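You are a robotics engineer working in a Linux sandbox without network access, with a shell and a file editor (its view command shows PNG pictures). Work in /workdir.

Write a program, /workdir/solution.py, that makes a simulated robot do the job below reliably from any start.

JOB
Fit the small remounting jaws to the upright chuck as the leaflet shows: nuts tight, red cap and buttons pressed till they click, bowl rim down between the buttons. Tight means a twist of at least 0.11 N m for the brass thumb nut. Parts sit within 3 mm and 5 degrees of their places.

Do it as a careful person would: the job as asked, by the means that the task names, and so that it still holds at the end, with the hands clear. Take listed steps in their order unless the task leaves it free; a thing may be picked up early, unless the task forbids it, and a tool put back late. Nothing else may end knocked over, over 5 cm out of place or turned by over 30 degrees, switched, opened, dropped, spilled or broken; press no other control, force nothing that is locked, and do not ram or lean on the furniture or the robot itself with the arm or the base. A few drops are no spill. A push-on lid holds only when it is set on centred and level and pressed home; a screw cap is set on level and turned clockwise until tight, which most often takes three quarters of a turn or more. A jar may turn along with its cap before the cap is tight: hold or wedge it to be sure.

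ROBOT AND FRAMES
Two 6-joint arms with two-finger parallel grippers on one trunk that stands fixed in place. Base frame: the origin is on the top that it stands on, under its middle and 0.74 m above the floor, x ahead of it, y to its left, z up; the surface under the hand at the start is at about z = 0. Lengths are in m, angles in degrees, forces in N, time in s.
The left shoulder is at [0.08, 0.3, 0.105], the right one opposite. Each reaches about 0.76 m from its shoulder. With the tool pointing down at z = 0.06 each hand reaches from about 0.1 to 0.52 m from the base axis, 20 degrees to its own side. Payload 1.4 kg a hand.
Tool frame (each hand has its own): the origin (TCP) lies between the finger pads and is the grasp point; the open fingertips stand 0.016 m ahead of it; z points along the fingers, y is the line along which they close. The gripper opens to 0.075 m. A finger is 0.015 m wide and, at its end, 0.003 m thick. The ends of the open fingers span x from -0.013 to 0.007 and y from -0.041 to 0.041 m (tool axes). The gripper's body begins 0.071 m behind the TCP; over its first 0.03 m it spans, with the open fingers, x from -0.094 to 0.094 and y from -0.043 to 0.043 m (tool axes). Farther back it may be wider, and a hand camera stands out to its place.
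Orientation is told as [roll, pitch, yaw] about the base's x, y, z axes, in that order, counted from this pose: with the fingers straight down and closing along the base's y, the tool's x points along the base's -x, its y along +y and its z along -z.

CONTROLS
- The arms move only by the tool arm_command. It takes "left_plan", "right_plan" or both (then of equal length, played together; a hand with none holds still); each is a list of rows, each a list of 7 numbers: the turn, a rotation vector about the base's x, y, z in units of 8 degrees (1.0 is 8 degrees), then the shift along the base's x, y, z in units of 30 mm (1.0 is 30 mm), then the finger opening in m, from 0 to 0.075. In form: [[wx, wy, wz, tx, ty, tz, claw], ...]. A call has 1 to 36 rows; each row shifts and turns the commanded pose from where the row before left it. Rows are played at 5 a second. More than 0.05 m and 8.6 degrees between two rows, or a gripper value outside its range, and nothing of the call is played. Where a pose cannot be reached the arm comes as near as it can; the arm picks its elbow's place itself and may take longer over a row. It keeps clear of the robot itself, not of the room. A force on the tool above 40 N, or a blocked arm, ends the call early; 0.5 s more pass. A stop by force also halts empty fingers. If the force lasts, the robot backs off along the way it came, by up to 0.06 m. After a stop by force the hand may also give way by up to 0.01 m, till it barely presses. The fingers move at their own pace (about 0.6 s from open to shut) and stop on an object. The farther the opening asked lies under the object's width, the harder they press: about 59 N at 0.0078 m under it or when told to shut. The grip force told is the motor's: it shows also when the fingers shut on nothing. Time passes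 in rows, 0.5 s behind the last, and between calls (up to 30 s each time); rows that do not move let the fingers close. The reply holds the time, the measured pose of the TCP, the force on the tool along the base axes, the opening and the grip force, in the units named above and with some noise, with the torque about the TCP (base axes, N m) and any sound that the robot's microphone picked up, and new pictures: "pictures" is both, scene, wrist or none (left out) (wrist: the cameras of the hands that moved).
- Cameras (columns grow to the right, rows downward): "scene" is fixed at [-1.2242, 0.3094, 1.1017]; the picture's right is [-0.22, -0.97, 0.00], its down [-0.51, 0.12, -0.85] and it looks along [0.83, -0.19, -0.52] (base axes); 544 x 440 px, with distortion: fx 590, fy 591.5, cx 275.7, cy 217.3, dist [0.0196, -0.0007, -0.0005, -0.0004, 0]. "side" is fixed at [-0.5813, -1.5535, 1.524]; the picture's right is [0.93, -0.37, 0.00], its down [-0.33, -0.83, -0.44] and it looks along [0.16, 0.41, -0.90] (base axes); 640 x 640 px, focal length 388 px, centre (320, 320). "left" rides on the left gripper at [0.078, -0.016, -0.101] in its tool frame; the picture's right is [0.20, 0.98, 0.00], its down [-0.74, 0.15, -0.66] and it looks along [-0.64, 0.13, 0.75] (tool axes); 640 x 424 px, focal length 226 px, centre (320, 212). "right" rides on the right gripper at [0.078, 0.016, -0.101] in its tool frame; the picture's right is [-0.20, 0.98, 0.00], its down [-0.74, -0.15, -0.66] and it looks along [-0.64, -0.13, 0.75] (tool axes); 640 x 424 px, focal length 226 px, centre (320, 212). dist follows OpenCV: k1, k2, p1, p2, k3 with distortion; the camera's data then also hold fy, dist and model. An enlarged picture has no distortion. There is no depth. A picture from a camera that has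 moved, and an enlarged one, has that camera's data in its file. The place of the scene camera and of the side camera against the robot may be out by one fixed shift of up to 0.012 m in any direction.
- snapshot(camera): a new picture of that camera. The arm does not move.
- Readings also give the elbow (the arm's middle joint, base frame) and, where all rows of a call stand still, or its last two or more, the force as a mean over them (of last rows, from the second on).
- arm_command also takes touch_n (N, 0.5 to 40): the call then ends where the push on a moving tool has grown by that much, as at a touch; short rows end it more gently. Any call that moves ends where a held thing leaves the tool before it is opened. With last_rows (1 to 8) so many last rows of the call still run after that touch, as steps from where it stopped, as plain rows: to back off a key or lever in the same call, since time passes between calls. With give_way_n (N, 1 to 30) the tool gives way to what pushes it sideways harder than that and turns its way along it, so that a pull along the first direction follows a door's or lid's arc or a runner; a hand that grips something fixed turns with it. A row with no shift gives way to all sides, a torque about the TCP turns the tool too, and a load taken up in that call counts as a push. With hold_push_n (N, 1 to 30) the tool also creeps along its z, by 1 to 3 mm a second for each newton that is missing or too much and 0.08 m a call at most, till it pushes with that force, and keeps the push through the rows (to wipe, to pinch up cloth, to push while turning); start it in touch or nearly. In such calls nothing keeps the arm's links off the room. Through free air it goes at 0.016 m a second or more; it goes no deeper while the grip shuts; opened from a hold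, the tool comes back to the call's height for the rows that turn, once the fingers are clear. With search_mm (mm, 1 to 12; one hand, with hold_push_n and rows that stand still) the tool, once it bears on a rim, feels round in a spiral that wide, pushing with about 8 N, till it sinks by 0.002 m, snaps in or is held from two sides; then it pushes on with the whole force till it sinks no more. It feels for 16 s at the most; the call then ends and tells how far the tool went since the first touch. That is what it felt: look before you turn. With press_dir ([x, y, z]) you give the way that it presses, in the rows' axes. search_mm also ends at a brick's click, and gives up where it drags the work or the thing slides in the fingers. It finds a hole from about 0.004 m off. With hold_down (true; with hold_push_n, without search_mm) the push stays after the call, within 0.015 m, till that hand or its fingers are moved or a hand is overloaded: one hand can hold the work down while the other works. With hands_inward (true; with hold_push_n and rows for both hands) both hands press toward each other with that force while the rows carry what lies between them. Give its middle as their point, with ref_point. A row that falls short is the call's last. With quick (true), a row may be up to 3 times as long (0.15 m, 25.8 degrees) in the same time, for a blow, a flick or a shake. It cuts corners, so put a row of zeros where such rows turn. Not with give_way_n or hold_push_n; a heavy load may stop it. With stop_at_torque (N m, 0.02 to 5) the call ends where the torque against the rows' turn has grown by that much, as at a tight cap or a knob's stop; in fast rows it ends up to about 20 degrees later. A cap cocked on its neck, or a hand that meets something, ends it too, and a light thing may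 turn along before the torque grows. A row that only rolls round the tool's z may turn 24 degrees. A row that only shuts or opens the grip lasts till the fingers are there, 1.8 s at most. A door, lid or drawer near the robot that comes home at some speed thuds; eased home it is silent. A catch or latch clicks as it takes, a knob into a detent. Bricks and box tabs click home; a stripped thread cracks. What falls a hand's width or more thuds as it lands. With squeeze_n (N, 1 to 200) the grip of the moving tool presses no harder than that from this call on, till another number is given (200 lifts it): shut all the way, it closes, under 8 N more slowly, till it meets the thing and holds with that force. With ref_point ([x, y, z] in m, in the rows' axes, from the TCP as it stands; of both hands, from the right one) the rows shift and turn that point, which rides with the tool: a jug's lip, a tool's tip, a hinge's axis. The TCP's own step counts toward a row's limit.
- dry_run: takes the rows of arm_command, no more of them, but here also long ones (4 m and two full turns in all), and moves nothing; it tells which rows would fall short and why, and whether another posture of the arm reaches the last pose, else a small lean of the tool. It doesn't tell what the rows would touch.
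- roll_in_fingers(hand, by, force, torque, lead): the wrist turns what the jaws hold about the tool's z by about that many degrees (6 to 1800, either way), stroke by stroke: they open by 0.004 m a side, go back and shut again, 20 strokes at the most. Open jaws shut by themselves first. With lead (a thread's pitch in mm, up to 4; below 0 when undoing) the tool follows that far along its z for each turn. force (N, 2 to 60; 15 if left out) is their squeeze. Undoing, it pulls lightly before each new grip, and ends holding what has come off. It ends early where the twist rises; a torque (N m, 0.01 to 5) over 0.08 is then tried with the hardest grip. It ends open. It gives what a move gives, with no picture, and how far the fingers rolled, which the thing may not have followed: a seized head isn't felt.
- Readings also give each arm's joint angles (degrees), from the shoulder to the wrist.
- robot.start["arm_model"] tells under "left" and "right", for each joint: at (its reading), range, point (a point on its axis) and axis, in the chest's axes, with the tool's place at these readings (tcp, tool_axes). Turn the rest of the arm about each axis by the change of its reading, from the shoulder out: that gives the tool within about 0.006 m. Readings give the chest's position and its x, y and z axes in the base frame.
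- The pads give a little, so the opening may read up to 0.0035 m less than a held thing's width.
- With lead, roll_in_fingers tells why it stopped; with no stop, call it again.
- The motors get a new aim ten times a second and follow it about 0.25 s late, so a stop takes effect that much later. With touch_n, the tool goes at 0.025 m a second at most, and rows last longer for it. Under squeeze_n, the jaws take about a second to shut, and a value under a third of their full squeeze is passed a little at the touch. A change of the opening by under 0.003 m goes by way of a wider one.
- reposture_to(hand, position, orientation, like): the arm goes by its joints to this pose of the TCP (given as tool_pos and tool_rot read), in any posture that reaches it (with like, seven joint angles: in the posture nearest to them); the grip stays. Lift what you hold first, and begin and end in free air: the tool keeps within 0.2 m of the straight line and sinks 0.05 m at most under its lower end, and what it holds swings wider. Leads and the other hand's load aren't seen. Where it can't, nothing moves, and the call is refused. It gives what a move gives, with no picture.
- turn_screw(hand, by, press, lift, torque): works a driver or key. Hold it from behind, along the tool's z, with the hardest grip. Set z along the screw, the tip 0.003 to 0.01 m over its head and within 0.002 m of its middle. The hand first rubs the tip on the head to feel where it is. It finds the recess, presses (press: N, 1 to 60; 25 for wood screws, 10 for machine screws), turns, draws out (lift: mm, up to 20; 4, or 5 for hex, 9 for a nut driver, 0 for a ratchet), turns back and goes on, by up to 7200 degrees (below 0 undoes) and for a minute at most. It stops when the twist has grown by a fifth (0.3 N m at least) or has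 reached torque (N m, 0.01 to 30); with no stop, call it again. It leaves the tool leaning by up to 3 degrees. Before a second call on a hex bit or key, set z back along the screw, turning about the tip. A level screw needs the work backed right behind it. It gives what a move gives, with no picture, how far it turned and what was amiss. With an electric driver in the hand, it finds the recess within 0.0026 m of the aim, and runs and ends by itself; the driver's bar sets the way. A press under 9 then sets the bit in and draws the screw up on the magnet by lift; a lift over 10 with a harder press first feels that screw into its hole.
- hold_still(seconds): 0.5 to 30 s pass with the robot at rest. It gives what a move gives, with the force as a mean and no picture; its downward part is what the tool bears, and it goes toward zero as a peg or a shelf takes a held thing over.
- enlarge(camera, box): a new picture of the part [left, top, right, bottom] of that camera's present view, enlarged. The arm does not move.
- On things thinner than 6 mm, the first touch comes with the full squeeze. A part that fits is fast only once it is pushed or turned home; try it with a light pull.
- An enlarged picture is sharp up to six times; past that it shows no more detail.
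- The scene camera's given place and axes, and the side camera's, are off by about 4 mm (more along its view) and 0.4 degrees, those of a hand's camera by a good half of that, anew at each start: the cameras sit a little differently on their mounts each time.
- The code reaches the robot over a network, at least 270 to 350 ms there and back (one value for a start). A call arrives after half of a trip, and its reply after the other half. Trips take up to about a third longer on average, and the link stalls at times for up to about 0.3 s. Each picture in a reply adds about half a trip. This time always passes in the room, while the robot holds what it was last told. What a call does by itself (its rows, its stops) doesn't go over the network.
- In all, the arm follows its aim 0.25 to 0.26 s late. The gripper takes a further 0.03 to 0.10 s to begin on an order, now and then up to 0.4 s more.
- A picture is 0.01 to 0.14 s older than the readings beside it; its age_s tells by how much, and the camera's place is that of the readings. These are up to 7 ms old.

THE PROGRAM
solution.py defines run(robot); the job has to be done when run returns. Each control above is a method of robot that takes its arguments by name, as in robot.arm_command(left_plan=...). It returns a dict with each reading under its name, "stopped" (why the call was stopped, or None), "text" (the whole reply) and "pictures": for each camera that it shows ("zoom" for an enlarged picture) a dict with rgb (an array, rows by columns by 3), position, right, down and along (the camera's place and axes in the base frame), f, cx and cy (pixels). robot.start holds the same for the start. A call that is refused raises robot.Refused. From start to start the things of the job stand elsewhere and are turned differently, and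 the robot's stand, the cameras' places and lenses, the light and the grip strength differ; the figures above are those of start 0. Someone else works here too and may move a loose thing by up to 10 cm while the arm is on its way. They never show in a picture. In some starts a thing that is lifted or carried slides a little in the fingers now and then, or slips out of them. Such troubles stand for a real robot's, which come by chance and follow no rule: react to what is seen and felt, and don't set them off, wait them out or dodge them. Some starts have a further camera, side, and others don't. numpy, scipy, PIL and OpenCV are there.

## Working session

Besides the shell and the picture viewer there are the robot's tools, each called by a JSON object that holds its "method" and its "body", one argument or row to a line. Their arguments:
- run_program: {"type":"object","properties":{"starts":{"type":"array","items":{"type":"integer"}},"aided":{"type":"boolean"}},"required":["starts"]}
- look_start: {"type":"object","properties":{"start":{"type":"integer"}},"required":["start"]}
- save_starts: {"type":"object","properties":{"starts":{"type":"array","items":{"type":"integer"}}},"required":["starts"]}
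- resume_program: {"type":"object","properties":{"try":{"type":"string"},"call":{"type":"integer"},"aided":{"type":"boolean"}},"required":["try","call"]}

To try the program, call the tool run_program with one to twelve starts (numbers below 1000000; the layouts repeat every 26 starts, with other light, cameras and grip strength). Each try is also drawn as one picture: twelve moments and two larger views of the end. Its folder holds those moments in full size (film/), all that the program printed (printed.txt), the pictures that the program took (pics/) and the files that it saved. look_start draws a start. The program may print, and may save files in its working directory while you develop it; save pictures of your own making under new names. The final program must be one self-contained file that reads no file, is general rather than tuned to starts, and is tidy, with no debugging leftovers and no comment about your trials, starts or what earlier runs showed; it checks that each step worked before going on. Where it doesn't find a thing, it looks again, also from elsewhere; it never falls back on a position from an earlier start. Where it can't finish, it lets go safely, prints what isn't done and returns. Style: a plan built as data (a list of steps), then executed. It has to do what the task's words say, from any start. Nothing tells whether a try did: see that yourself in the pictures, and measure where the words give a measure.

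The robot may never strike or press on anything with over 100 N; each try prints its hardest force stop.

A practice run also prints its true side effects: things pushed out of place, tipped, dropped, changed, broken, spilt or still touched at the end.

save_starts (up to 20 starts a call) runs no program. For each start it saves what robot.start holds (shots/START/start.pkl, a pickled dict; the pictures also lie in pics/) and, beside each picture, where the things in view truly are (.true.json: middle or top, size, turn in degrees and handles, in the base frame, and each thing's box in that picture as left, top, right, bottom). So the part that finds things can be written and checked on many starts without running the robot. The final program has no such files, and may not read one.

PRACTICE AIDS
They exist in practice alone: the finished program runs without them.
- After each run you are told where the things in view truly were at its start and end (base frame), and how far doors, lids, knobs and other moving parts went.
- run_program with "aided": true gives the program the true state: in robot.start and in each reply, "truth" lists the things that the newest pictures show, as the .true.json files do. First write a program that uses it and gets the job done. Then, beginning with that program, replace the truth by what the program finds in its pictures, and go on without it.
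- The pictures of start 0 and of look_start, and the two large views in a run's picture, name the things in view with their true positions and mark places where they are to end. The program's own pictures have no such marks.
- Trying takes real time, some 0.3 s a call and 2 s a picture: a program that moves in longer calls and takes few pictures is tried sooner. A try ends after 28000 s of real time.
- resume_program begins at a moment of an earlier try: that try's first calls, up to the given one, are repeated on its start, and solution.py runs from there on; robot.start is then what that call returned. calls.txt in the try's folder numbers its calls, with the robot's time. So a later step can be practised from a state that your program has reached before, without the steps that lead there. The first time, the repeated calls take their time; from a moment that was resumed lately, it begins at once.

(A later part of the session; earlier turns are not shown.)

View /workdir/runs/002_start1/pics/000_scene.png

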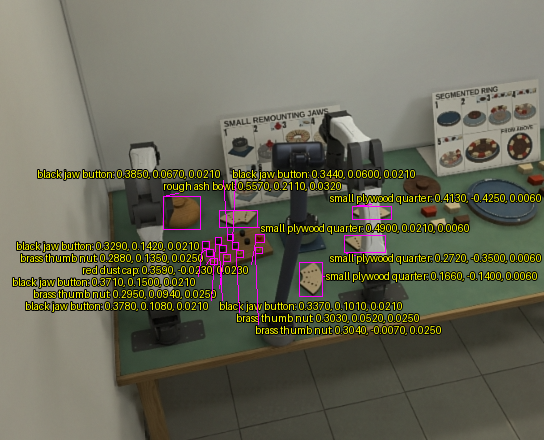

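```bash
cd /workdir; ls; python3 -c "
import numpy, scipy, cv2, PIL; print(numpy.__version__, scipy.__version__, cv2.__version__, PIL.__version__)
try:
    import matplotlib; print('mpl')
except Exception as e: print(e)
"
cat > /workdir/lay.py <<'E'
import json,glob,numpy as np,pickle
for s in range(26):
    T={}
    for f in glob.glob(f'shots/{s}/pics/*.true.json'):
        for t in json.load(open(f))['things']:
            T[(t['name'],tuple(t['centre']))]=t
    st=pickle.load(open(f'shots/{s}/start.pkl','rb'))
    print(s,list(st['pictures']),np.round(st['pictures']['scene']['position'],2), st['left_tool_pos'],st['right_tool_pos'])
    names=sorted(set(k[0] for k in T))
    for n in names:
        print('   ',n,[(t['centre'][0],t['centre'][1],t['yaw']) for k,t in T.items() if k[0]==n][:4 if 'quart' in n else 2], sum(k[0]==n for k in T))
E
python3 lay.py
```

```text
pics
runs
shots
start0
2.3.5 1.16.1 4.12.0 12.3.0
No module named 'matplotlib'
0 ['scene', 'right', 'left', 'side'] [-1.22  0.31  1.1 ] [0.3985, 0.2946, 0.1159] [0.3986, -0.295, 0.121]
    black jaw button [(0.296, 0.218, -84.0), (0.338, 0.222, -84.0)] 6
    brass thumb nut [(0.254, 0.213, -84.0), (0.259, 0.171, -84.0)] 4
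    red dust cap [(0.314, 0.051, -84.0)] 1
    rough ash bowl [(0.49, 0.256, -92.0)] 1
    small plywood quarter [(0.195, -0.218, 64.0), (0.458, -0.229, -166.0), (0.37, -0.392, -125.0), (0.467, -0.008, -83.0)] 4
1 ['scene', 'right', 'left', 'side'] [-1.    0.25  1.33] [0.398, 0.2947, 0.1106] [0.3991, -0.2949, 0.1197]
    black jaw button [(0.329, 0.142, -80.0), (0.371, 0.15, -80.0)] 6
    brass thumb nut [(0.288, 0.135, -80.0), (0.295, 0.094, -80.0)] 4
    red dust cap [(0.359, -0.023, -80.0)] 1
    rough ash bowl [(0.557, 0.211, -79.0)] 1
    small plywood quarter [(0.166, -0.14, 163.0), (0.272, -0.35, -108.0), (0.413, -0.425, 75.0), (0.49, 0.021, -90.0)] 4
2 ['scene', 'right', 'left', 'side'] [ 0.36 -2.16  0.52] [0.3982, 0.2952, 0.1254] [0.3959, -0.2944, 0.1279]
    button board [(0.231, 0.051, -67.0)] 1
    leaflet [(0.597, -0.13, -89.0)] 1
    maple wedge [(0.243, -0.615, -90.0), (0.313, -0.7, -90.0)] 2
    padauk wedge [(0.313, -0.615, -90.0)] 1
    rough ash bowl [(0.469, 0.211, -54.0)] 1
    small plywood quarter [(0.206, -0.359, -135.0), (0.36, -0.408, -87.0), (0.451, -0.36, -90.0), (0.432, -0.072, -78.0)] 4
    walnut floor disc [(0.453, -0.65, -90.0)] 1
    walnut wedge [(0.243, -0.7, -90.0)] 1
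3 ['scene', 'right', 'left', 'side'] [-0.08 -0.01  0.62] [0.3968, 0.2948, 0.1154] [0.3996, -0.2952, 0.1207]
    black jaw button [(0.291, 0.25, -81.0), (0.333, 0.256, -81.0)] 6
    brass thumb nut [(0.233, 0.244, -127.0), (0.256, 0.202, -81.0)] 4
    red dust cap [(0.317, 0.084, -81.0)] 1
    rough ash bowl [(0.551, 0.264, -109.0)] 1
    small plywood quarter [(0.213, -0.364, 2.0), (0.17, -0.036, 151.0), (0.394, -0.261, -69.0), (0.439, 0.074, -90.0)] 4
4 ['scene', 'right', 'left', 'side'] [-0.98 -1.37  1.47] [0.3994, 0.2948, 0.1235] [0.396, -0.2947, 0.1278]
    black jaw button [(0.278, 0.164, -112.0), (0.317, 0.149, -112.0)] 6
    brass thumb nut [(0.24, 0.191, -163.0), (0.224, 0.141, -112.0)] 4
    red dust cap [(0.216, 0.009, -112.0)] 1
    rough ash bowl [(0.474, 0.219, 87.0)] 1
    small plywood quarter [(0.195, -0.144, -130.0), (0.221, -0.362, 139.0), (0.455, -0.424, 105.0), (0.458, -0.112, -127.0)] 4
5 ['scene', 'right', 'left', 'side'] [0.23 0.17 1.53] [0.3989, 0.2951, 0.1177] [0.3964, -0.295, 0.1229]
    black jaw button [(0.314, 0.209, -90.0), (0.356, 0.209, -90.0)] 6
    brass thumb nut [(0.279, 0.227, -2.0), (0.272, 0.167, -90.0)] 4
    red dust cap [(0.314, 0.041, -90.0)] 1
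    rough ash bowl [(0.496, 0.202, -3.0)] 1
    small plywood quarter [(0.124, -0.096, 32.0), (0.295, -0.296, -168.0), (0.46, -0.362, -56.0), (0.469, -0.04, -78.0)] 4
6 ['scene', 'right', 'left', 'side'] [-1.01 -1.5   1.29] [0.3975, 0.2951, 0.1154] [0.3978, -0.2948, 0.12]
    black jaw button [(0.321, 0.22, -128.0)] 1
    button board [(0.237, 0.179, -128.0)] 1
    leaflet [(0.643, -0.06, -90.0)] 1
    maple wedge [(0.293, -0.515, -90.0), (0.363, -0.6, -90.0)] 2
    padauk wedge [(0.363, -0.515, -90.0)] 1
    red dust cap [(0.185, 0.112, -128.0)] 1
    rough ash bowl [(0.538, 0.305, -83.0)] 1
    small plywood quarter [(0.23, -0.296, -36.0), (0.392, -0.282, -96.0), (0.492, -0.273, -86.0), (0.471, 0.088, -103.0)] 4
    walnut floor disc [(0.503, -0.55, -90.0)] 1
    walnut wedge [(0.293, -0.6, -90.0)] 1
7 ['scene', 'right', 'left', 'side'] [ 0.36 -2.12  0.54] [0.3988, 0.2942, 0.1154] [0.3978, -0.2947, 0.1218]
    black jaw button [(0.295, 0.313, -96.0), (0.337, 0.309, -96.0)] 5
    button board [(0.287, 0.23, -96.0)] 1
    maple wedge [(0.293, -0.515, -90.0), (0.363, -0.6, -90.0)] 2
    padauk wedge [(0.363, -0.515, -90.0)] 1
    red dust cap [(0.278, 0.146, -96.0)] 1
    rough ash bowl [(0.611, 0.301, -104.0)] 1
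    small plywood quarter [(0.321, -0.284, 151.0), (0.189, -0.043, -132.0), (0.48, -0.294, -89.0), (0.454, 0.05, -37.0)] 4
    walnut floor disc [(0.503, -0.55, -90.0)] 1
8 ['scene', 'right', 'left', 'side'] [ 0.54 -2.89  0.65] [0.3974, 0.2945, 0.1223] [0.3986, -0.2953, 0.1211]
    black jaw button [(0.361, 0.195, -90.0), (0.403, 0.194, -90.0)] 8
    brass thumb nut [(0.319, 0.195, -90.0)] 1
    button board [(0.36, 0.111, -90.0)] 1
    leaflet [(0.646, -0.123, -89.0)] 1
    rough ash bowl [(0.539, 0.247, -84.0)] 1
    small plywood quarter [(0.2, -0.43, -21.0), (0.209, -0.108, 6.0), (0.389, -0.408, -79.0), (0.194, 0.017, 14.0)] 4
9 ['scene', 'right', 'left', 'side'] [0.29 0.19 1.56] [0.3982, 0.2943, 0.12] [0.3947, -0.2949, 0.1251]
    black jaw button [(0.371, 0.165, -91.0), (0.413, 0.164, -91.0)] 6
    brass thumb nut [(0.329, 0.165, -91.0), (0.329, 0.123, -91.0)] 4
    red dust cap [(0.369, -0.003, -91.0)] 1
    rough ash bowl [(0.587, 0.172, -105.0)] 1
    small plywood quarter [(0.204, -0.068, -34.0), (0.298, -0.353, -98.0), (0.423, -0.357, -121.0), (0.199, 0.099, 100.0)] 4
10 ['scene', 'right', 'left', 'side'] [-1.85 -2.87  0.81] [0.3989, 0.2948, 0.1129] [0.4003, -0.2952, 0.1197]
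    black jaw button [(0.326, 0.279, -124.0), (0.361, 0.256, -124.0)] 3
    brass thumb nut [(0.291, 0.303, -124.0)] 1
    button board [(0.279, 0.21, -124.0)] 1
    leaflet [(0.643, -0.06, -90.0)] 1
    maple wedge [(0.293, -0.515, -90.0), (0.363, -0.6, -90.0)] 2
    padauk wedge [(0.363, -0.515, -90.0)] 1
    red dust cap [(0.232, 0.14, -124.0)] 1
    rough ash bowl [(0.547, 0.349, -75.0)] 1
    small plywood quarter [(0.185, -0.143, 18.0), (0.268, -0.337, -171.0), (0.453, -0.202, -78.0), (0.464, 0.134, -67.0)] 4
    walnut floor disc [(0.503, -0.55, -90.0)] 1
11 ['scene', 'right', 'left', 'side'] [-1.13 -1.63  1.05] [0.3968, 0.2946, 0.1159] [0.3984, -0.2948, 0.1208]
    black jaw button [(0.372, 0.262, -94.0), (0.414, 0.259, -94.0)] 8
    brass thumb nut [(0.33, 0.265, -94.0), (0.327, 0.223, -94.0)] 2
    red dust cap [(0.36, 0.094, -94.0)] 1
    rough ash bowl [(0.586, 0.323, -96.0)] 1
    small plywood quarter [(0.252, -0.19, -68.0), (0.386, -0.306, -122.0), (0.501, -0.26, -90.0), (0.173, 0.066, -36.0)] 4
12 ['scene', 'right', 'left', 'side'] [-0.68  0.4   1.5 ] [0.3983, 0.2947, 0.1161] [0.3991, -0.2947, 0.1209]
    black jaw button [(0.256, 0.207, -84.0), (0.298, 0.212, -84.0)] 6
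    brass thumb nut [(0.214, 0.203, -84.0), (0.218, 0.161, -84.0)] 4
    red dust cap [(0.273, 0.04, -84.0)] 1
    rough ash bowl [(0.399, 0.381, -107.0)] 1
    small plywood quarter [(0.143, -0.162, 128.0), (0.324, -0.236, -110.0), (0.437, -0.316, -96.0), (0.466, 0.178, -100.0)] 4
13 ['scene', 'right', 'left', 'side'] [-0.81 -2.02  0.81] [0.3953, 0.2945, 0.1163] [0.3995, -0.2958, 0.121]
    button board [(0.231, 0.189, -85.0)] 1
    leaflet [(0.543, -0.06, -90.0)] 1
    maple wedge [(0.193, -0.515, -90.0), (0.263, -0.6, -90.0)] 2
    padauk wedge [(0.263, -0.515, -90.0)] 1
    rough ash bowl [(0.504, 0.3, -96.0)] 1
    small plywood quarter [(0.146, -0.188, 4.0), (0.299, -0.244, -96.0), (0.401, -0.26, -90.0), (0.368, 0.193, -87.0)] 4
    walnut floor disc [(0.403, -0.55, -90.0)] 1
    walnut wedge [(0.193, -0.6, -90.0)] 1
14 ['scene', 'right', 'left', 'side'] [-0.67 -2.13  1.32] [0.3959, 0.2952, 0.124] [0.3959, -0.2944, 0.1232]
    button board [(0.224, 0.063, -123.0)] 1
    leaflet [(0.65, -0.043, -89.0)] 1
    maple wedge [(0.293, -0.515, -90.0), (0.363, -0.6, -90.0)] 2
    padauk wedge [(0.363, -0.515, -90.0)] 1
    red dust cap [(0.178, -0.007, -123.0)] 1
    rough ash bowl [(0.449, 0.335, -107.0)] 1
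    small plywood quarter [(0.144, -0.162, 169.0), (0.397, -0.254, 155.0), (0.452, -0.063, 109.0), (0.459, 0.142, -60.0)] 4
    walnut floor disc [(0.503, -0.55, -90.0)] 1
    walnut wedge [(0.293, -0.6, -90.0)] 1
15 ['scene', 'right', 'left', 'side'] [-0.8  -1.97  1.01] [0.3973, 0.2944, 0.1157] [0.3978, -0.2944, 0.1213]
    button board [(0.28, 0.128, -79.0)] 1
    leaflet [(0.643, -0.16, -90.0)] 1
    maple wedge [(0.293, -0.615, -90.0), (0.363, -0.7, -90.0)] 2
    padauk wedge [(0.363, -0.615, -90.0)] 1
    red dust cap [(0.297, 0.046, -79.0)] 1
    rough ash bowl [(0.541, 0.245, -96.0)] 1
    small plywood quarter [(0.159, -0.399, -175.0), (0.315, -0.351, 118.0), (0.469, -0.36, -84.0), (0.428, 0.055, -82.0)] 4
    walnut floor disc [(0.503, -0.65, -90.0)] 1
    walnut wedge [(0.293, -0.7, -90.0)] 1
16 ['scene', 'right', 'left', 'side'] [ 0.6  -2.99  0.84] [0.1903, 0.6302, 0.1093] [0.3996, -0.2942, 0.1203]
    black jaw button [(0.248, 0.562, -56.0), (0.283, 0.585, -56.0)] 5
    brass thumb nut [(0.204, 0.553, 145.0), (0.237, 0.503, -56.0)] 4
    maple wedge [(0.363, -0.3, -90.0)] 1
    red dust cap [(0.343, 0.422, -56.0)] 1
    rough ash bowl [(0.574, 0.625, -101.0)] 1
    small plywood quarter [(0.126, -0.01, -118.0), (0.482, 0.15, -94.0), (0.217, 0.269, 176.0), (0.47, 0.417, -82.0)] 4
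17 ['scene', 'right', 'left', 'side'] [0.36 0.16 1.54] [0.3967, 0.2946, 0.1243] [0.3956, -0.2955, 0.1224]
    black jaw button [(0.274, 0.139, -87.0), (0.316, 0.141, -87.0)] 6
    brass thumb nut [(0.232, 0.137, -87.0), (0.235, 0.095, -87.0)] 4
    red dust cap [(0.283, -0.029, -87.0)] 1
    rough ash bowl [(0.539, 0.246, -84.0)] 1
    small plywood quarter [(0.151, -0.145, -141.0), (0.471, -0.151, -93.0), (0.494, -0.325, -97.0), (0.424, 0.049, -78.0)] 4
18 ['scene', 'right', 'left', 'side'] [-0.88 -1.58  1.22] [0.3976, 0.2949, 0.1164] [0.3995, -0.2951, 0.121]
    black jaw button [(0.31, 0.262, -62.0), (0.33, 0.224, -62.0)] 2
    button board [(0.273, 0.242, -62.0)] 1
    leaflet [(0.648, 0.048, -89.0)] 1
    maple wedge [(0.293, -0.415, -90.0), (0.363, -0.5, -90.0)] 2
    padauk wedge [(0.363, -0.415, -90.0)] 1
    rough ash bowl [(0.555, 0.428, -114.0)] 1
    small plywood quarter [(0.126, -0.099, 95.0), (0.321, -0.134, -101.0), (0.474, -0.165, -89.0), (0.496, 0.143, -88.0)] 4
    walnut floor disc [(0.503, -0.45, -90.0)] 1
    walnut wedge [(0.293, -0.5, -90.0)] 1
19 ['scene', 'right', 'left', 'side'] [-0.97  0.3   1.32] [0.3951, 0.2944, 0.1157] [0.3987, -0.2948, 0.121]
    black jaw button [(0.354, 0.193, -88.0), (0.396, 0.195, -88.0)] 6
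    brass thumb nut [(0.292, 0.202, -1.0), (0.314, 0.149, -88.0)] 4
    red dust cap [(0.361, 0.025, -88.0)] 1
    rough ash bowl [(0.563, 0.222, -80.0)] 1
    small plywood quarter [(0.252, -0.322, 23.0), (0.388, -0.376, -94.0), (0.485, -0.353, -90.0), (0.17, 0.077, 156.0)] 4
20 ['scene', 'right', 'left', 'side'] [ 0.35 -2.57  0.55] [0.399, 0.2939, 0.1156] [0.3987, -0.2945, 0.1207]
    button board [(0.239, 0.034, -106.0)] 1
    leaflet [(0.643, -0.16, -90.0)] 1
    maple wedge [(0.293, -0.615, -90.0), (0.363, -0.7, -90.0)] 2
    padauk wedge [(0.363, -0.615, -90.0)] 1
    rough ash bowl [(0.572, 0.218, -102.0)] 1
    small plywood quarter [(0.165, -0.216, 2.0), (0.148, -0.405, -10.0), (0.355, -0.388, 119.0), (0.396, 0.132, -91.0)] 4
    walnut floor disc [(0.503, -0.65, -90.0)] 1
    walnut wedge [(0.293, -0.7, -90.0)] 1
21 ['scene', 'right', 'left', 'side'] [-0.61 -1.62  1.46] [0.3963, 0.2955, 0.1158] [0.3986, -0.2949, 0.1213]
    black jaw button [(0.237, 0.191, -83.0), (0.279, 0.196, -83.0)] 6
    brass thumb nut [(0.195, 0.186, -83.0), (0.2, 0.144, -83.0)] 4
    red dust cap [(0.257, 0.024, -83.0)] 1
    rough ash bowl [(0.47, 0.304, -55.0)] 1
    small plywood quarter [(0.058, -0.167, -168.0), (0.312, -0.298, -66.0), (0.434, -0.295, -96.0), (0.426, 0.068, -93.0)] 4
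22 ['scene', 'right', 'left', 'side'] [-0.75 -1.6   1.38] [0.3997, 0.2947, 0.1101] [0.3985, -0.2945, 0.121]
    black jaw button [(0.341, 0.264, -122.0), (0.376, 0.242, -122.0)] 5
    brass thumb nut [(0.305, 0.287, -122.0)] 1
    button board [(0.296, 0.193, -122.0)] 1
    maple wedge [(0.293, -0.515, -90.0)] 1
    padauk wedge [(0.363, -0.515, -90.0)] 1
    red dust cap [(0.252, 0.122, -122.0)] 1
    rough ash bowl [(0.575, 0.294, 44.0)] 1
    small plywood quarter [(0.301, -0.333, -71.0), (0.463, 0.034, -88.0), (0.455, -0.302, -68.0), (0.204, -0.095, -91.0)] 4
    walnut floor disc [(0.503, -0.55, -90.0)] 1
23 ['scene', 'right', 'left', 'side'] [-0.83 -1.54  1.28] [0.3982, 0.2942, 0.1175] [0.3982, -0.2948, 0.1212]
    black jaw button [(0.302, 0.367, -99.0), (0.344, 0.36, -99.0)] 6
    button board [(0.289, 0.284, -99.0)] 1
    maple wedge [(0.293, -0.415, -90.0)] 1
    padauk wedge [(0.363, -0.415, -90.0)] 1
    red dust cap [(0.275, 0.201, -99.0)] 1
    rough ash bowl [(0.523, 0.446, -98.0)] 1
    small plywood quarter [(0.183, -0.215, -128.0), (0.391, -0.198, -74.0), (0.147, -0.007, 132.0), (0.479, 0.174, -95.0)] 4
    walnut floor disc [(0.503, -0.45, -90.0)] 1
24 ['scene', 'right', 'left', 'side'] [-2.49 -3.13  1.14] [0.3974, 0.294, 0.1163] [0.3979, -0.2947, 0.122]
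    black jaw button [(0.366, 0.096, -64.0)] 1
    button board [(0.31, 0.115, -64.0)] 1
    leaflet [(0.643, -0.16, -90.0)] 1
    maple wedge [(0.293, -0.615, -90.0), (0.363, -0.7, -90.0)] 2
    padauk wedge [(0.363, -0.615, -90.0)] 1
    rough ash bowl [(0.593, 0.212, -83.0)] 1
    small plywood quarter [(0.323, -0.331, 119.0), (0.469, -0.233, -90.0), (0.472, 0.007, -98.0)] 3
    walnut floor disc [(0.503, -0.65, -90.0)] 1
    walnut wedge [(0.293, -0.7, -90.0)] 1
25 ['scene', 'right', 'left', 'side'] [-0.76 -1.78  1.24] [0.399, 0.2941, 0.1168] [0.3982, -0.2949, 0.1205]
    black jaw button [(0.35, 0.224, -112.0), (0.389, 0.208, -112.0)] 5
    brass thumb nut [(0.312, 0.24, -112.0)] 1
    button board [(0.319, 0.146, -112.0)] 1
    leaflet [(0.643, -0.11, -90.0)] 1
    maple wedge [(0.293, -0.565, -90.0)] 1
    padauk wedge [(0.363, -0.565, -90.0)] 1
    rough ash bowl [(0.584, 0.283, -37.0)] 1
    small plywood quarter [(0.487, -0.06, -96.0), (0.292, -0.267, -85.0), (0.43, -0.424, 50.0), (0.488, 0.101, -93.0)] 4
    walnut floor disc [(0.503, -0.6, -90.0)] 1
```

```bash
cd /workdir; mkdir -p v; cat > sheet.py <<'E'
import pickle,numpy as np,cv2,sys
from PIL import Image
def sheet(cam,starts,out,cols=3,sc=1.0):
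    ims=[]
    for s in starts:
        st=pickle.load(open(f'shots/{s}/start.pkl','rb'))
        im=st['pictures'][cam]['rgb'].copy()
        im=cv2.resize(im,None,fx=sc,fy=sc,interpolation=cv2.INTER_AREA)
        cv2.putText(im,str(s),(5,25),0,0.9,(255,255,0),2)
        ims.append(im)
    h=max(i.shape[0] for i in ims);w=max(i.shape[1] for i in ims)
    rows=(len(ims)+cols-1)//cols
    S=np.zeros((rows*h,cols*w,3),np.uint8)
    for k,i in enumerate(ims): S[k//cols*h:k//cols*h+i.shape[0],k%cols*w:k%cols*w+i.shape[1]]=i
    Image.fromarray(S).save(out)
sheet('scene',range(2,11),'v/a.png')
sheet('right',range(0,9),'v/b.png')
sheet('left',[0,1,2,3,4,5,16,18,23],'v/c.png')
for s in range(26):
    st=pickle.load(open(f'shots/{s}/start.pkl','rb'))
    print(s,{c:(p['rgb'].shape[:2],p['f'],p.get('dist') is not None) for c,p in st['pictures'].items()}, st['chest position'])
E
python3 sheet.py
```

```text
0 {'scene': ((440, 544), 590.0, True), 'right': ((424, 640), 226.5, False), 'left': ((424, 640), 226.5, False), 'side': ((640, 640), 388.0, False)} [0.0002, -0.0001, 0.105]
1 {'scene': ((440, 544), 590.0, True), 'right': ((424, 640), 226.5, False), 'left': ((424, 640), 226.5, False), 'side': ((640, 640), 879.2, False)} [-0.0001, 0.0001, 0.1049]
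2 {'scene': ((440, 544), 292.2, True), 'right': ((424, 640), 226.5, False), 'left': ((424, 640), 226.5, False), 'side': ((640, 640), 374.6, False)} [-0.0002, 0.0002, 0.105]
3 {'scene': ((440, 544), 283.4, True), 'right': ((424, 640), 226.5, False), 'left': ((424, 640), 226.5, False), 'side': ((640, 640), 414.6, False)} [-0.0001, -0.0001, 0.1051]
4 {'scene': ((440, 544), 253.3, True), 'right': ((424, 640), 226.5, False), 'left': ((424, 640), 226.5, False), 'side': ((640, 640), 879.2, False)} [0.0, 0.0002, 0.1051]
5 {'scene': ((440, 544), 590.0, True), 'right': ((424, 640), 226.5, False), 'left': ((424, 640), 226.5, False), 'side': ((640, 640), 879.2, False)} [-0.0, -0.0, 0.1048]
6 {'scene': ((440, 544), 264.6, True), 'right': ((424, 640), 226.5, False), 'left': ((424, 640), 226.5, False), 'side': ((640, 640), 662.2, False)} [-0.0, -0.0001, 0.105]
7 {'scene': ((440, 544), 297.9, True), 'right': ((424, 640), 226.5, False), 'left': ((424, 640), 226.5, False), 'side': ((640, 640), 622.9, False)} [-0.0, 0.0, 0.1049]
8 {'scene': ((440, 544), 484.2, True), 'right': ((424, 640), 226.5, False), 'left': ((424, 640), 226.5, False), 'side': ((640, 640), 565.1, False)} [-0.0, -0.0001, 0.1051]
9 {'scene': ((440, 544), 590.0, True), 'right': ((424, 640), 226.5, False), 'left': ((424, 640), 226.5, False), 'side': ((640, 640), 378.0, False)} [-0.0, -0.0, 0.1051]
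10 {'scene': ((440, 544), 590.0, True), 'right': ((424, 640), 226.5, False), 'left': ((424, 640), 226.5, False), 'side': ((640, 640), 506.7, False)} [-0.0, 0.0001, 0.1051]
11 {'scene': ((440, 544), 305.0, True), 'right': ((424, 640), 226.5, False), 'left': ((424, 640), 226.5, False), 'side': ((640, 640), 879.2, False)} [0.0001, 0.0, 0.1049]
12 {'scene': ((440, 544), 590.0, True), 'right': ((424, 640), 226.5, False), 'left': ((424, 640), 226.5, False), 'side': ((640, 640), 405.6, False)} [-0.0002, 0.0, 0.1051]
13 {'scene': ((440, 544), 473.7, True), 'right': ((424, 640), 226.5, False), 'left': ((424, 640), 226.5, False), 'side': ((640, 640), 425.5, False)} [0.0001, 0.0001, 0.1051]
14 {'scene': ((440, 544), 483.2, True), 'right': ((424, 640), 226.5, False), 'left': ((424, 640), 226.5, False), 'side': ((640, 640), 664.1, False)} [0.0, -0.0001, 0.1051]
15 {'scene': ((440, 544), 343.2, True), 'right': ((424, 640), 226.5, False), 'left': ((424, 640), 226.5, False), 'side': ((640, 640), 842.3, False)} [-0.0002, -0.0001, 0.105]
16 {'scene': ((440, 544), 590.0, True), 'right': ((424, 640), 226.5, False), 'left': ((424, 640), 226.5, False), 'side': ((640, 640), 749.0, False)} [0.0002, -0.0001, 0.1051]
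17 {'scene': ((440, 544), 590.0, True), 'right': ((424, 640), 226.5, False), 'left': ((424, 640), 226.5, False), 'side': ((640, 640), 650.3, False)} [0.0001, -0.0001, 0.1051]
18 {'scene': ((440, 544), 293.4, True), 'right': ((424, 640), 226.5, False), 'left': ((424, 640), 226.5, False), 'side': ((640, 640), 879.2, False)} [0.0003, -0.0, 0.1049]
19 {'scene': ((440, 544), 590.0, True), 'right': ((424, 640), 226.5, False), 'left': ((424, 640), 226.5, False), 'side': ((640, 640), 539.6, False)} [0.0001, -0.0001, 0.1048]
20 {'scene': ((440, 544), 396.9, True), 'right': ((424, 640), 226.5, False), 'left': ((424, 640), 226.5, False), 'side': ((640, 640), 607.6, False)} [-0.0001, 0.0001, 0.1049]
21 {'scene': ((440, 544), 295.2, True), 'right': ((424, 640), 226.5, False), 'left': ((424, 640), 226.5, False), 'side': ((640, 640), 843.8, False)} [-0.0001, -0.0003, 0.1048]
22 {'scene': ((440, 544), 267.5, True), 'right': ((424, 640), 226.5, False), 'left': ((424, 640), 226.5, False), 'side': ((640, 640), 640.5, False)} [-0.0001, -0.0003, 0.105]
23 {'scene': ((440, 544), 286.0, True), 'right': ((424, 640), 226.5, False), 'left': ((424, 640), 226.5, False), 'side': ((640, 640), 670.8, False)} [0.0001, -0.0001, 0.1051]
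24 {'scene': ((440, 544), 590.0, True), 'right': ((424, 640), 226.5, False), 'left': ((424, 640), 226.5, False), 'side': ((640, 640), 496.2, False)} [0.0001, -0.0001, 0.1049]
25 {'scene': ((440, 544), 300.3, True), 'right': ((424, 640), 226.5, False), 'left': ((424, 640), 226.5, False), 'side': ((640, 640), 879.2, False)} [0.0001, -0.0, 0.105]
```

View /workdir/v/a.png

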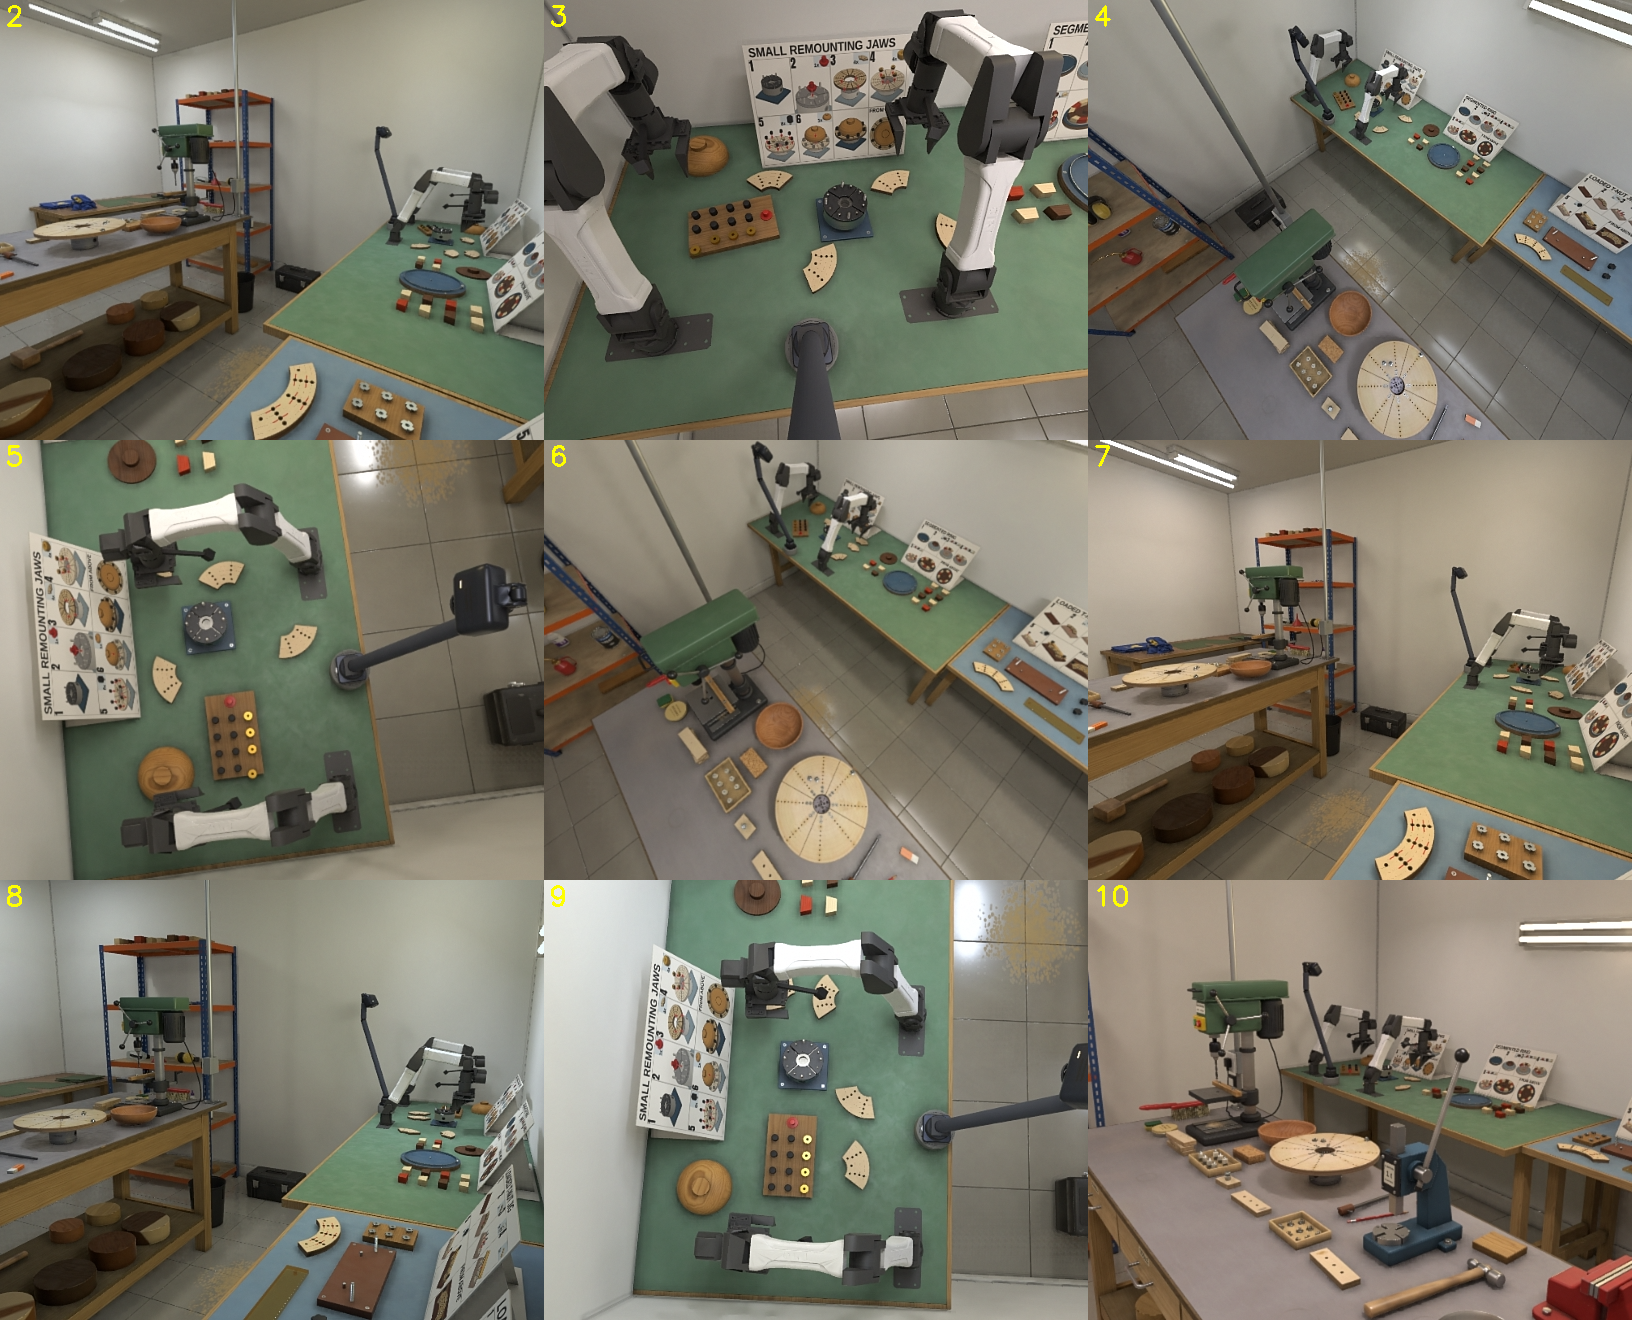

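View /workdir/v/b.png

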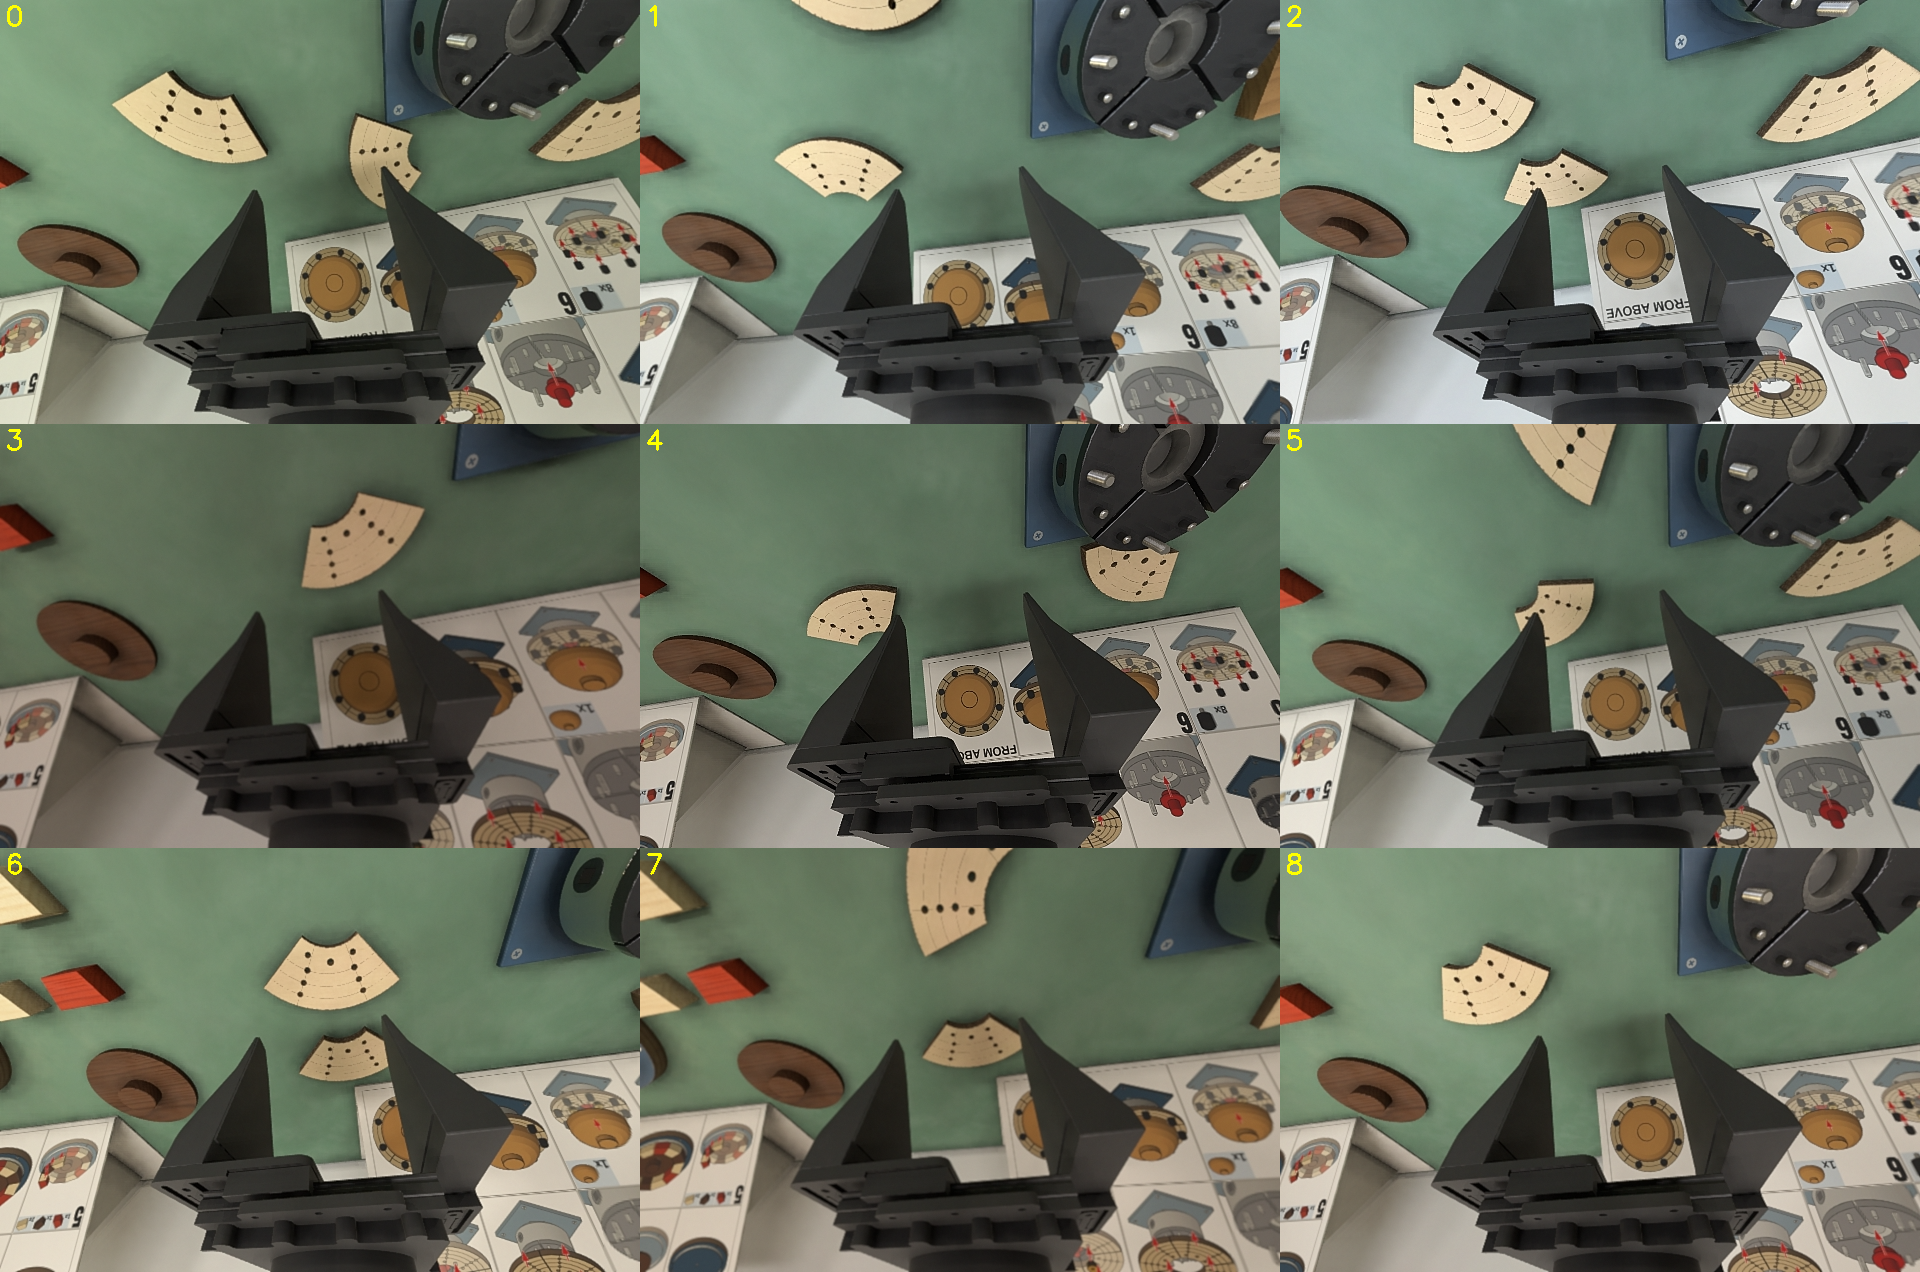

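```bash
cd /workdir; cat > solution.py <<'E'
import numpy as np
def run(robot):
    print(robot.start.keys())
    for box in ([195,25,375,170],[195,45,290,115],[270,40,365,110],[205,105,295,170],[280,100,370,165],[260,170,340,250],[135,185,245,265],[120,120,260,200]):
        r=robot.enlarge(camera='scene',box=box)
        print({k:(v if k!='rgb' else v.shape) for k,v in r['pictures']['zoom'].items()})
    print(r['text'])
    for t in robot.start['truth']: print(t)
E
```

```text
(no output)
```

{"method": "run_program", "body": {
  "starts": [3],
  "aided": true
}}

```text
start 3: the program ran to its end; ended at 4 s after 8 calls; force stops 0; side effects: none; picture: runs/004_start3/film.png
truly, at the start (base frame, m): small plywood quarter middle [0.213, -0.364, 0.006], turned 2.0 degrees; small plywood quarter middle [0.17, -0.036, 0.006], turned 151.0 degrees; small plywood quarter middle [0.394, -0.261, 0.006], turned -69.0 degrees; small plywood quarter middle [0.439, 0.074, 0.006], turned -90.0 degrees; rough ash bowl middle [0.551, 0.264, 0.032], turned -109.0 degrees; red dust cap middle [0.317, 0.084, 0.023], turned -81.0 degrees; brass thumb nut middle [0.233, 0.244, 0.025], turned -127.0 degrees; black jaw button middle [0.291, 0.25, 0.021], turned -81.0 degrees; black jaw button middle [0.333, 0.256, 0.021], turned -81.0 degrees; brass thumb nut middle [0.256, 0.202, 0.025], turned -81.0 degrees; black jaw button middle [0.298, 0.208, 0.021], turned -81.0 degrees; black jaw button middle [0.339, 0.215, 0.021], turned -81.0 degrees; brass thumb nut middle [0.262, 0.161, 0.025], turned -81.0 degrees; black jaw button middle [0.304, 0.167, 0.021], turned -81.0 degrees; black jaw button middle [0.345, 0.173, 0.021], turned -81.0 degrees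; brass thumb nut middle [0.269, 0.119, 0.025], turned -81.0 degrees
truly, at the end (base frame, m): small plywood quarter middle [0.213, -0.364, 0.006], turned 2.0 degrees; small plywood quarter middle [0.17, -0.036, 0.006], turned 151.0 degrees; small plywood quarter middle [0.394, -0.261, 0.006], turned -69.0 degrees; small plywood quarter middle [0.439, 0.074, 0.006], turned -90.0 degrees; rough ash bowl middle [0.551, 0.264, 0.032], turned -109.0 degrees; red dust cap middle [0.317, 0.084, 0.023], turned -81.0 degrees; brass thumb nut middle [0.233, 0.244, 0.025], turned -127.0 degrees; black jaw button middle [0.291, 0.25, 0.021], turned -81.0 degrees; black jaw button middle [0.333, 0.256, 0.021], turned -81.0 degrees; brass thumb nut middle [0.256, 0.202, 0.025], turned -81.0 degrees; black jaw button middle [0.298, 0.208, 0.021], turned -81.0 degrees; black jaw button middle [0.339, 0.215, 0.021], turned -81.0 degrees; brass thumb nut middle [0.262, 0.161, 0.025], turned -81.0 degrees; black jaw button middle [0.304, 0.167, 0.021], turned -81.0 degrees; black jaw button middle [0.345, 0.173, 0.021], turned -81.0 degrees; brass thumb nut middle [0.269, 0.119, 0.025], turned -81.0 degrees
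, -0.8379]), 'f': 1108.2, 'cx': 605.0, 'cy': 443.3, 'age_s': 0.107, 'rgb': (442, 544, 3)}
3.91 times; it has an f, cx and cy of its own
{'name': 'small plywood quarter', 'centre': [0.213, -0.364, 0.006], 'size': [0.129, 0.068, 0.012], 'yaw': 2.0, 'tilt': 0, 'foot_top_z': [0.0, 0.012]}
{'name': 'small plywood quarter', 'centre': [0.17, -0.036, 0.006], 'size': [0.129, 0.068, 0.012], 'yaw': 151.0, 'tilt': 0, 'foot_top_z': [0.0, 0.012]}
{'name': 'small plywood quarter', 'centre': [0.394, -0.261, 0.006], 'size': [0.129, 0.068, 0.012], 'yaw': -69.0, 'tilt': 0, 'foot_top_z': [0.0, 0.012]}
{'name': 'small plywood quarter', 'centre': [0.439, 0.074, 0.006], 'size': [0.129, 0.068, 0.012], 'yaw': -90.0, 'tilt': 0, 'foot_top_z': [0.0, 0.012]}
{'name': 'rough ash bowl', 'centre': [0.551, 0.264, 0.032], 'size': [0.14, 0.14, 0.063], 'yaw': -109.0, 'tilt': 0, 'foot_top_z': [0.0, 0.063]}
{'name': 'red dust cap', 'centre': [0.317, 0.084, 0.023], 'size': [0.03, 0.03, 0.025], 'yaw': -81.0, 'tilt': 0, 'foot_top_z': [0.01, 0.035]}
{'name': 'brass thumb nut', 'centre': [0.233, 0.244, 0.025], 'size': [0.022, 0.022, 0.014], 'yaw': -127.0, 'tilt': 0, 'foot_top_z': [0.018, 0.032]}
{'name': 'black jaw button', 'centre': [0.291, 0.25, 0.021], 'size': [0.018, 0.018, 0.026], 'yaw': -81.0, 'tilt': 0, 'foot_top_z': [0.008, 0.034]}
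{'name': 'black jaw button', 'centre': [0.333, 0.256, 0.021], 'size': [0.018, 0.018, 0.026], 'yaw': -81.0, 'tilt': 0, 'foot_top_z': [0.008, 0.034]}
{'name': 'brass thumb nut', 'centre': [0.256, 0.202, 0.025], 'size': [0.022, 0.022, 0.014], 'yaw': -81.0, 'tilt': 0, 'foot_top_z': [0.018, 0.032]}
{'name': 'black jaw button', 'centre': [0.298, 0.208, 0.021], 'size': [0.018, 0.018, 0.026], 'yaw': -81.0, 'tilt': 0, 'foot_top_z': [0.008, 0.034]}
{'name': 'black jaw button', 'centre': [0.339, 0.215, 0.021], 'size': [0.018, 0.018, 0.026], 'yaw': -81.0, 'tilt': 0, 'foot_top_z': [0.008, 0.034]}
{'name': 'brass thumb nut', 'centre': [0.262, 0.161, 0.025], 'size': [0.022, 0.022, 0.014], 'yaw': -81.0, 'tilt': 0, 'foot_top_z': [0.018, 0.032]}
{'name': 'black jaw button', 'centre': [0.304, 0.167, 0.021], 'size': [0.018, 0.018, 0.026], 'yaw': -81.0, 'tilt': 0, 'foot_top_z': [0.008, 0.034]}
{'name': 'black jaw button', 'centre': [0.345, 0.173, 0.021], 'size': [0.018, 0.018, 0.026], 'yaw': -81.0, 'tilt': 0, 'foot_top_z': [0.008, 0.034]}
{'name': 'brass thumb nut', 'centre': [0.269, 0.119, 0.025], 'size': [0.022, 0.022, 0.014], 'yaw': -81.0, 'tilt': 0, 'foot_top_z': [0.018, 0.032]}
```

```bash
cd /workdir; ls -R runs/004_start3; cat runs/004_start3/calls.txt; cat > mont.py <<'E'
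import sys,numpy as np,cv2
from PIL import Image
def mont(files,out,cols=2,sc=1.0,label=True,crop=None):
    ims=[]
    for f in files:
        im=np.array(Image.open(f).convert('RGB')) if isinstance(f,str) else f.copy()
        if crop: im=im[crop[1]:crop[3],crop[0]:crop[2]]
        if sc!=1: im=cv2.resize(im,None,fx=sc,fy=sc,interpolation=cv2.INTER_AREA if sc<1 else cv2.INTER_CUBIC)
        im=np.ascontiguousarray(im)
        if label and isinstance(f,str): cv2.putText(im,f.split('/')[-1][:-4],(3,14),0,0.5,(255,255,0),1)
        ims.append(im)
    h=max(i.shape[0] for i in ims);w=max(i.shape[1] for i in ims)
    rows=(len(ims)+cols-1)//cols
    S=np.zeros((rows*h,cols*w,3),np.uint8)
    for k,i in enumerate(ims): S[k//cols*h:k//cols*h+i.shape[0],k%cols*w:k%cols*w+i.shape[1]]=i
    Image.fromarray(S).save(out)
if __name__=='__main__':
    mont(sys.argv[4:],sys.argv[1],int(sys.argv[2]),float(sys.argv[3]))
E
python3 mont.py v/a.png 3 1 runs/004_start3/pics/*zoom.png
```

```text
runs/004_start3:
calls.txt
film
film.png
pics
printed.txt
solution.py

runs/004_start3/film:
00_0s.png
01_0s.png
02_0s.png
03_0s.png
04_0s.png
05_0s.png
06_4s.png
07_4s.png
08_4s.png
09_4s.png
10_4s.png
11_4s.png

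runs/004_start3/pics:
000_left.json
000_left.png
000_right.json
000_right.png
000_scene.json
000_scene.png
000_side.json
000_side.png
001_zoom.json
001_zoom.png
002_zoom.json
002_zoom.png
003_zoom.json
003_zoom.png
004_zoom.json
004_zoom.png
005_zoom.json
005_zoom.png
006_zoom.json
006_zoom.png
007_zoom.json
007_zoom.png
008_zoom.json
008_zoom.png
1 0.2 s enlarge
2 0.8 s enlarge
3 1.3 s enlarge
4 1.9 s enlarge
5 2.4 s enlarge
6 3.0 s enlarge
7 3.5 s enlarge
8 4.0 s enlarge
```

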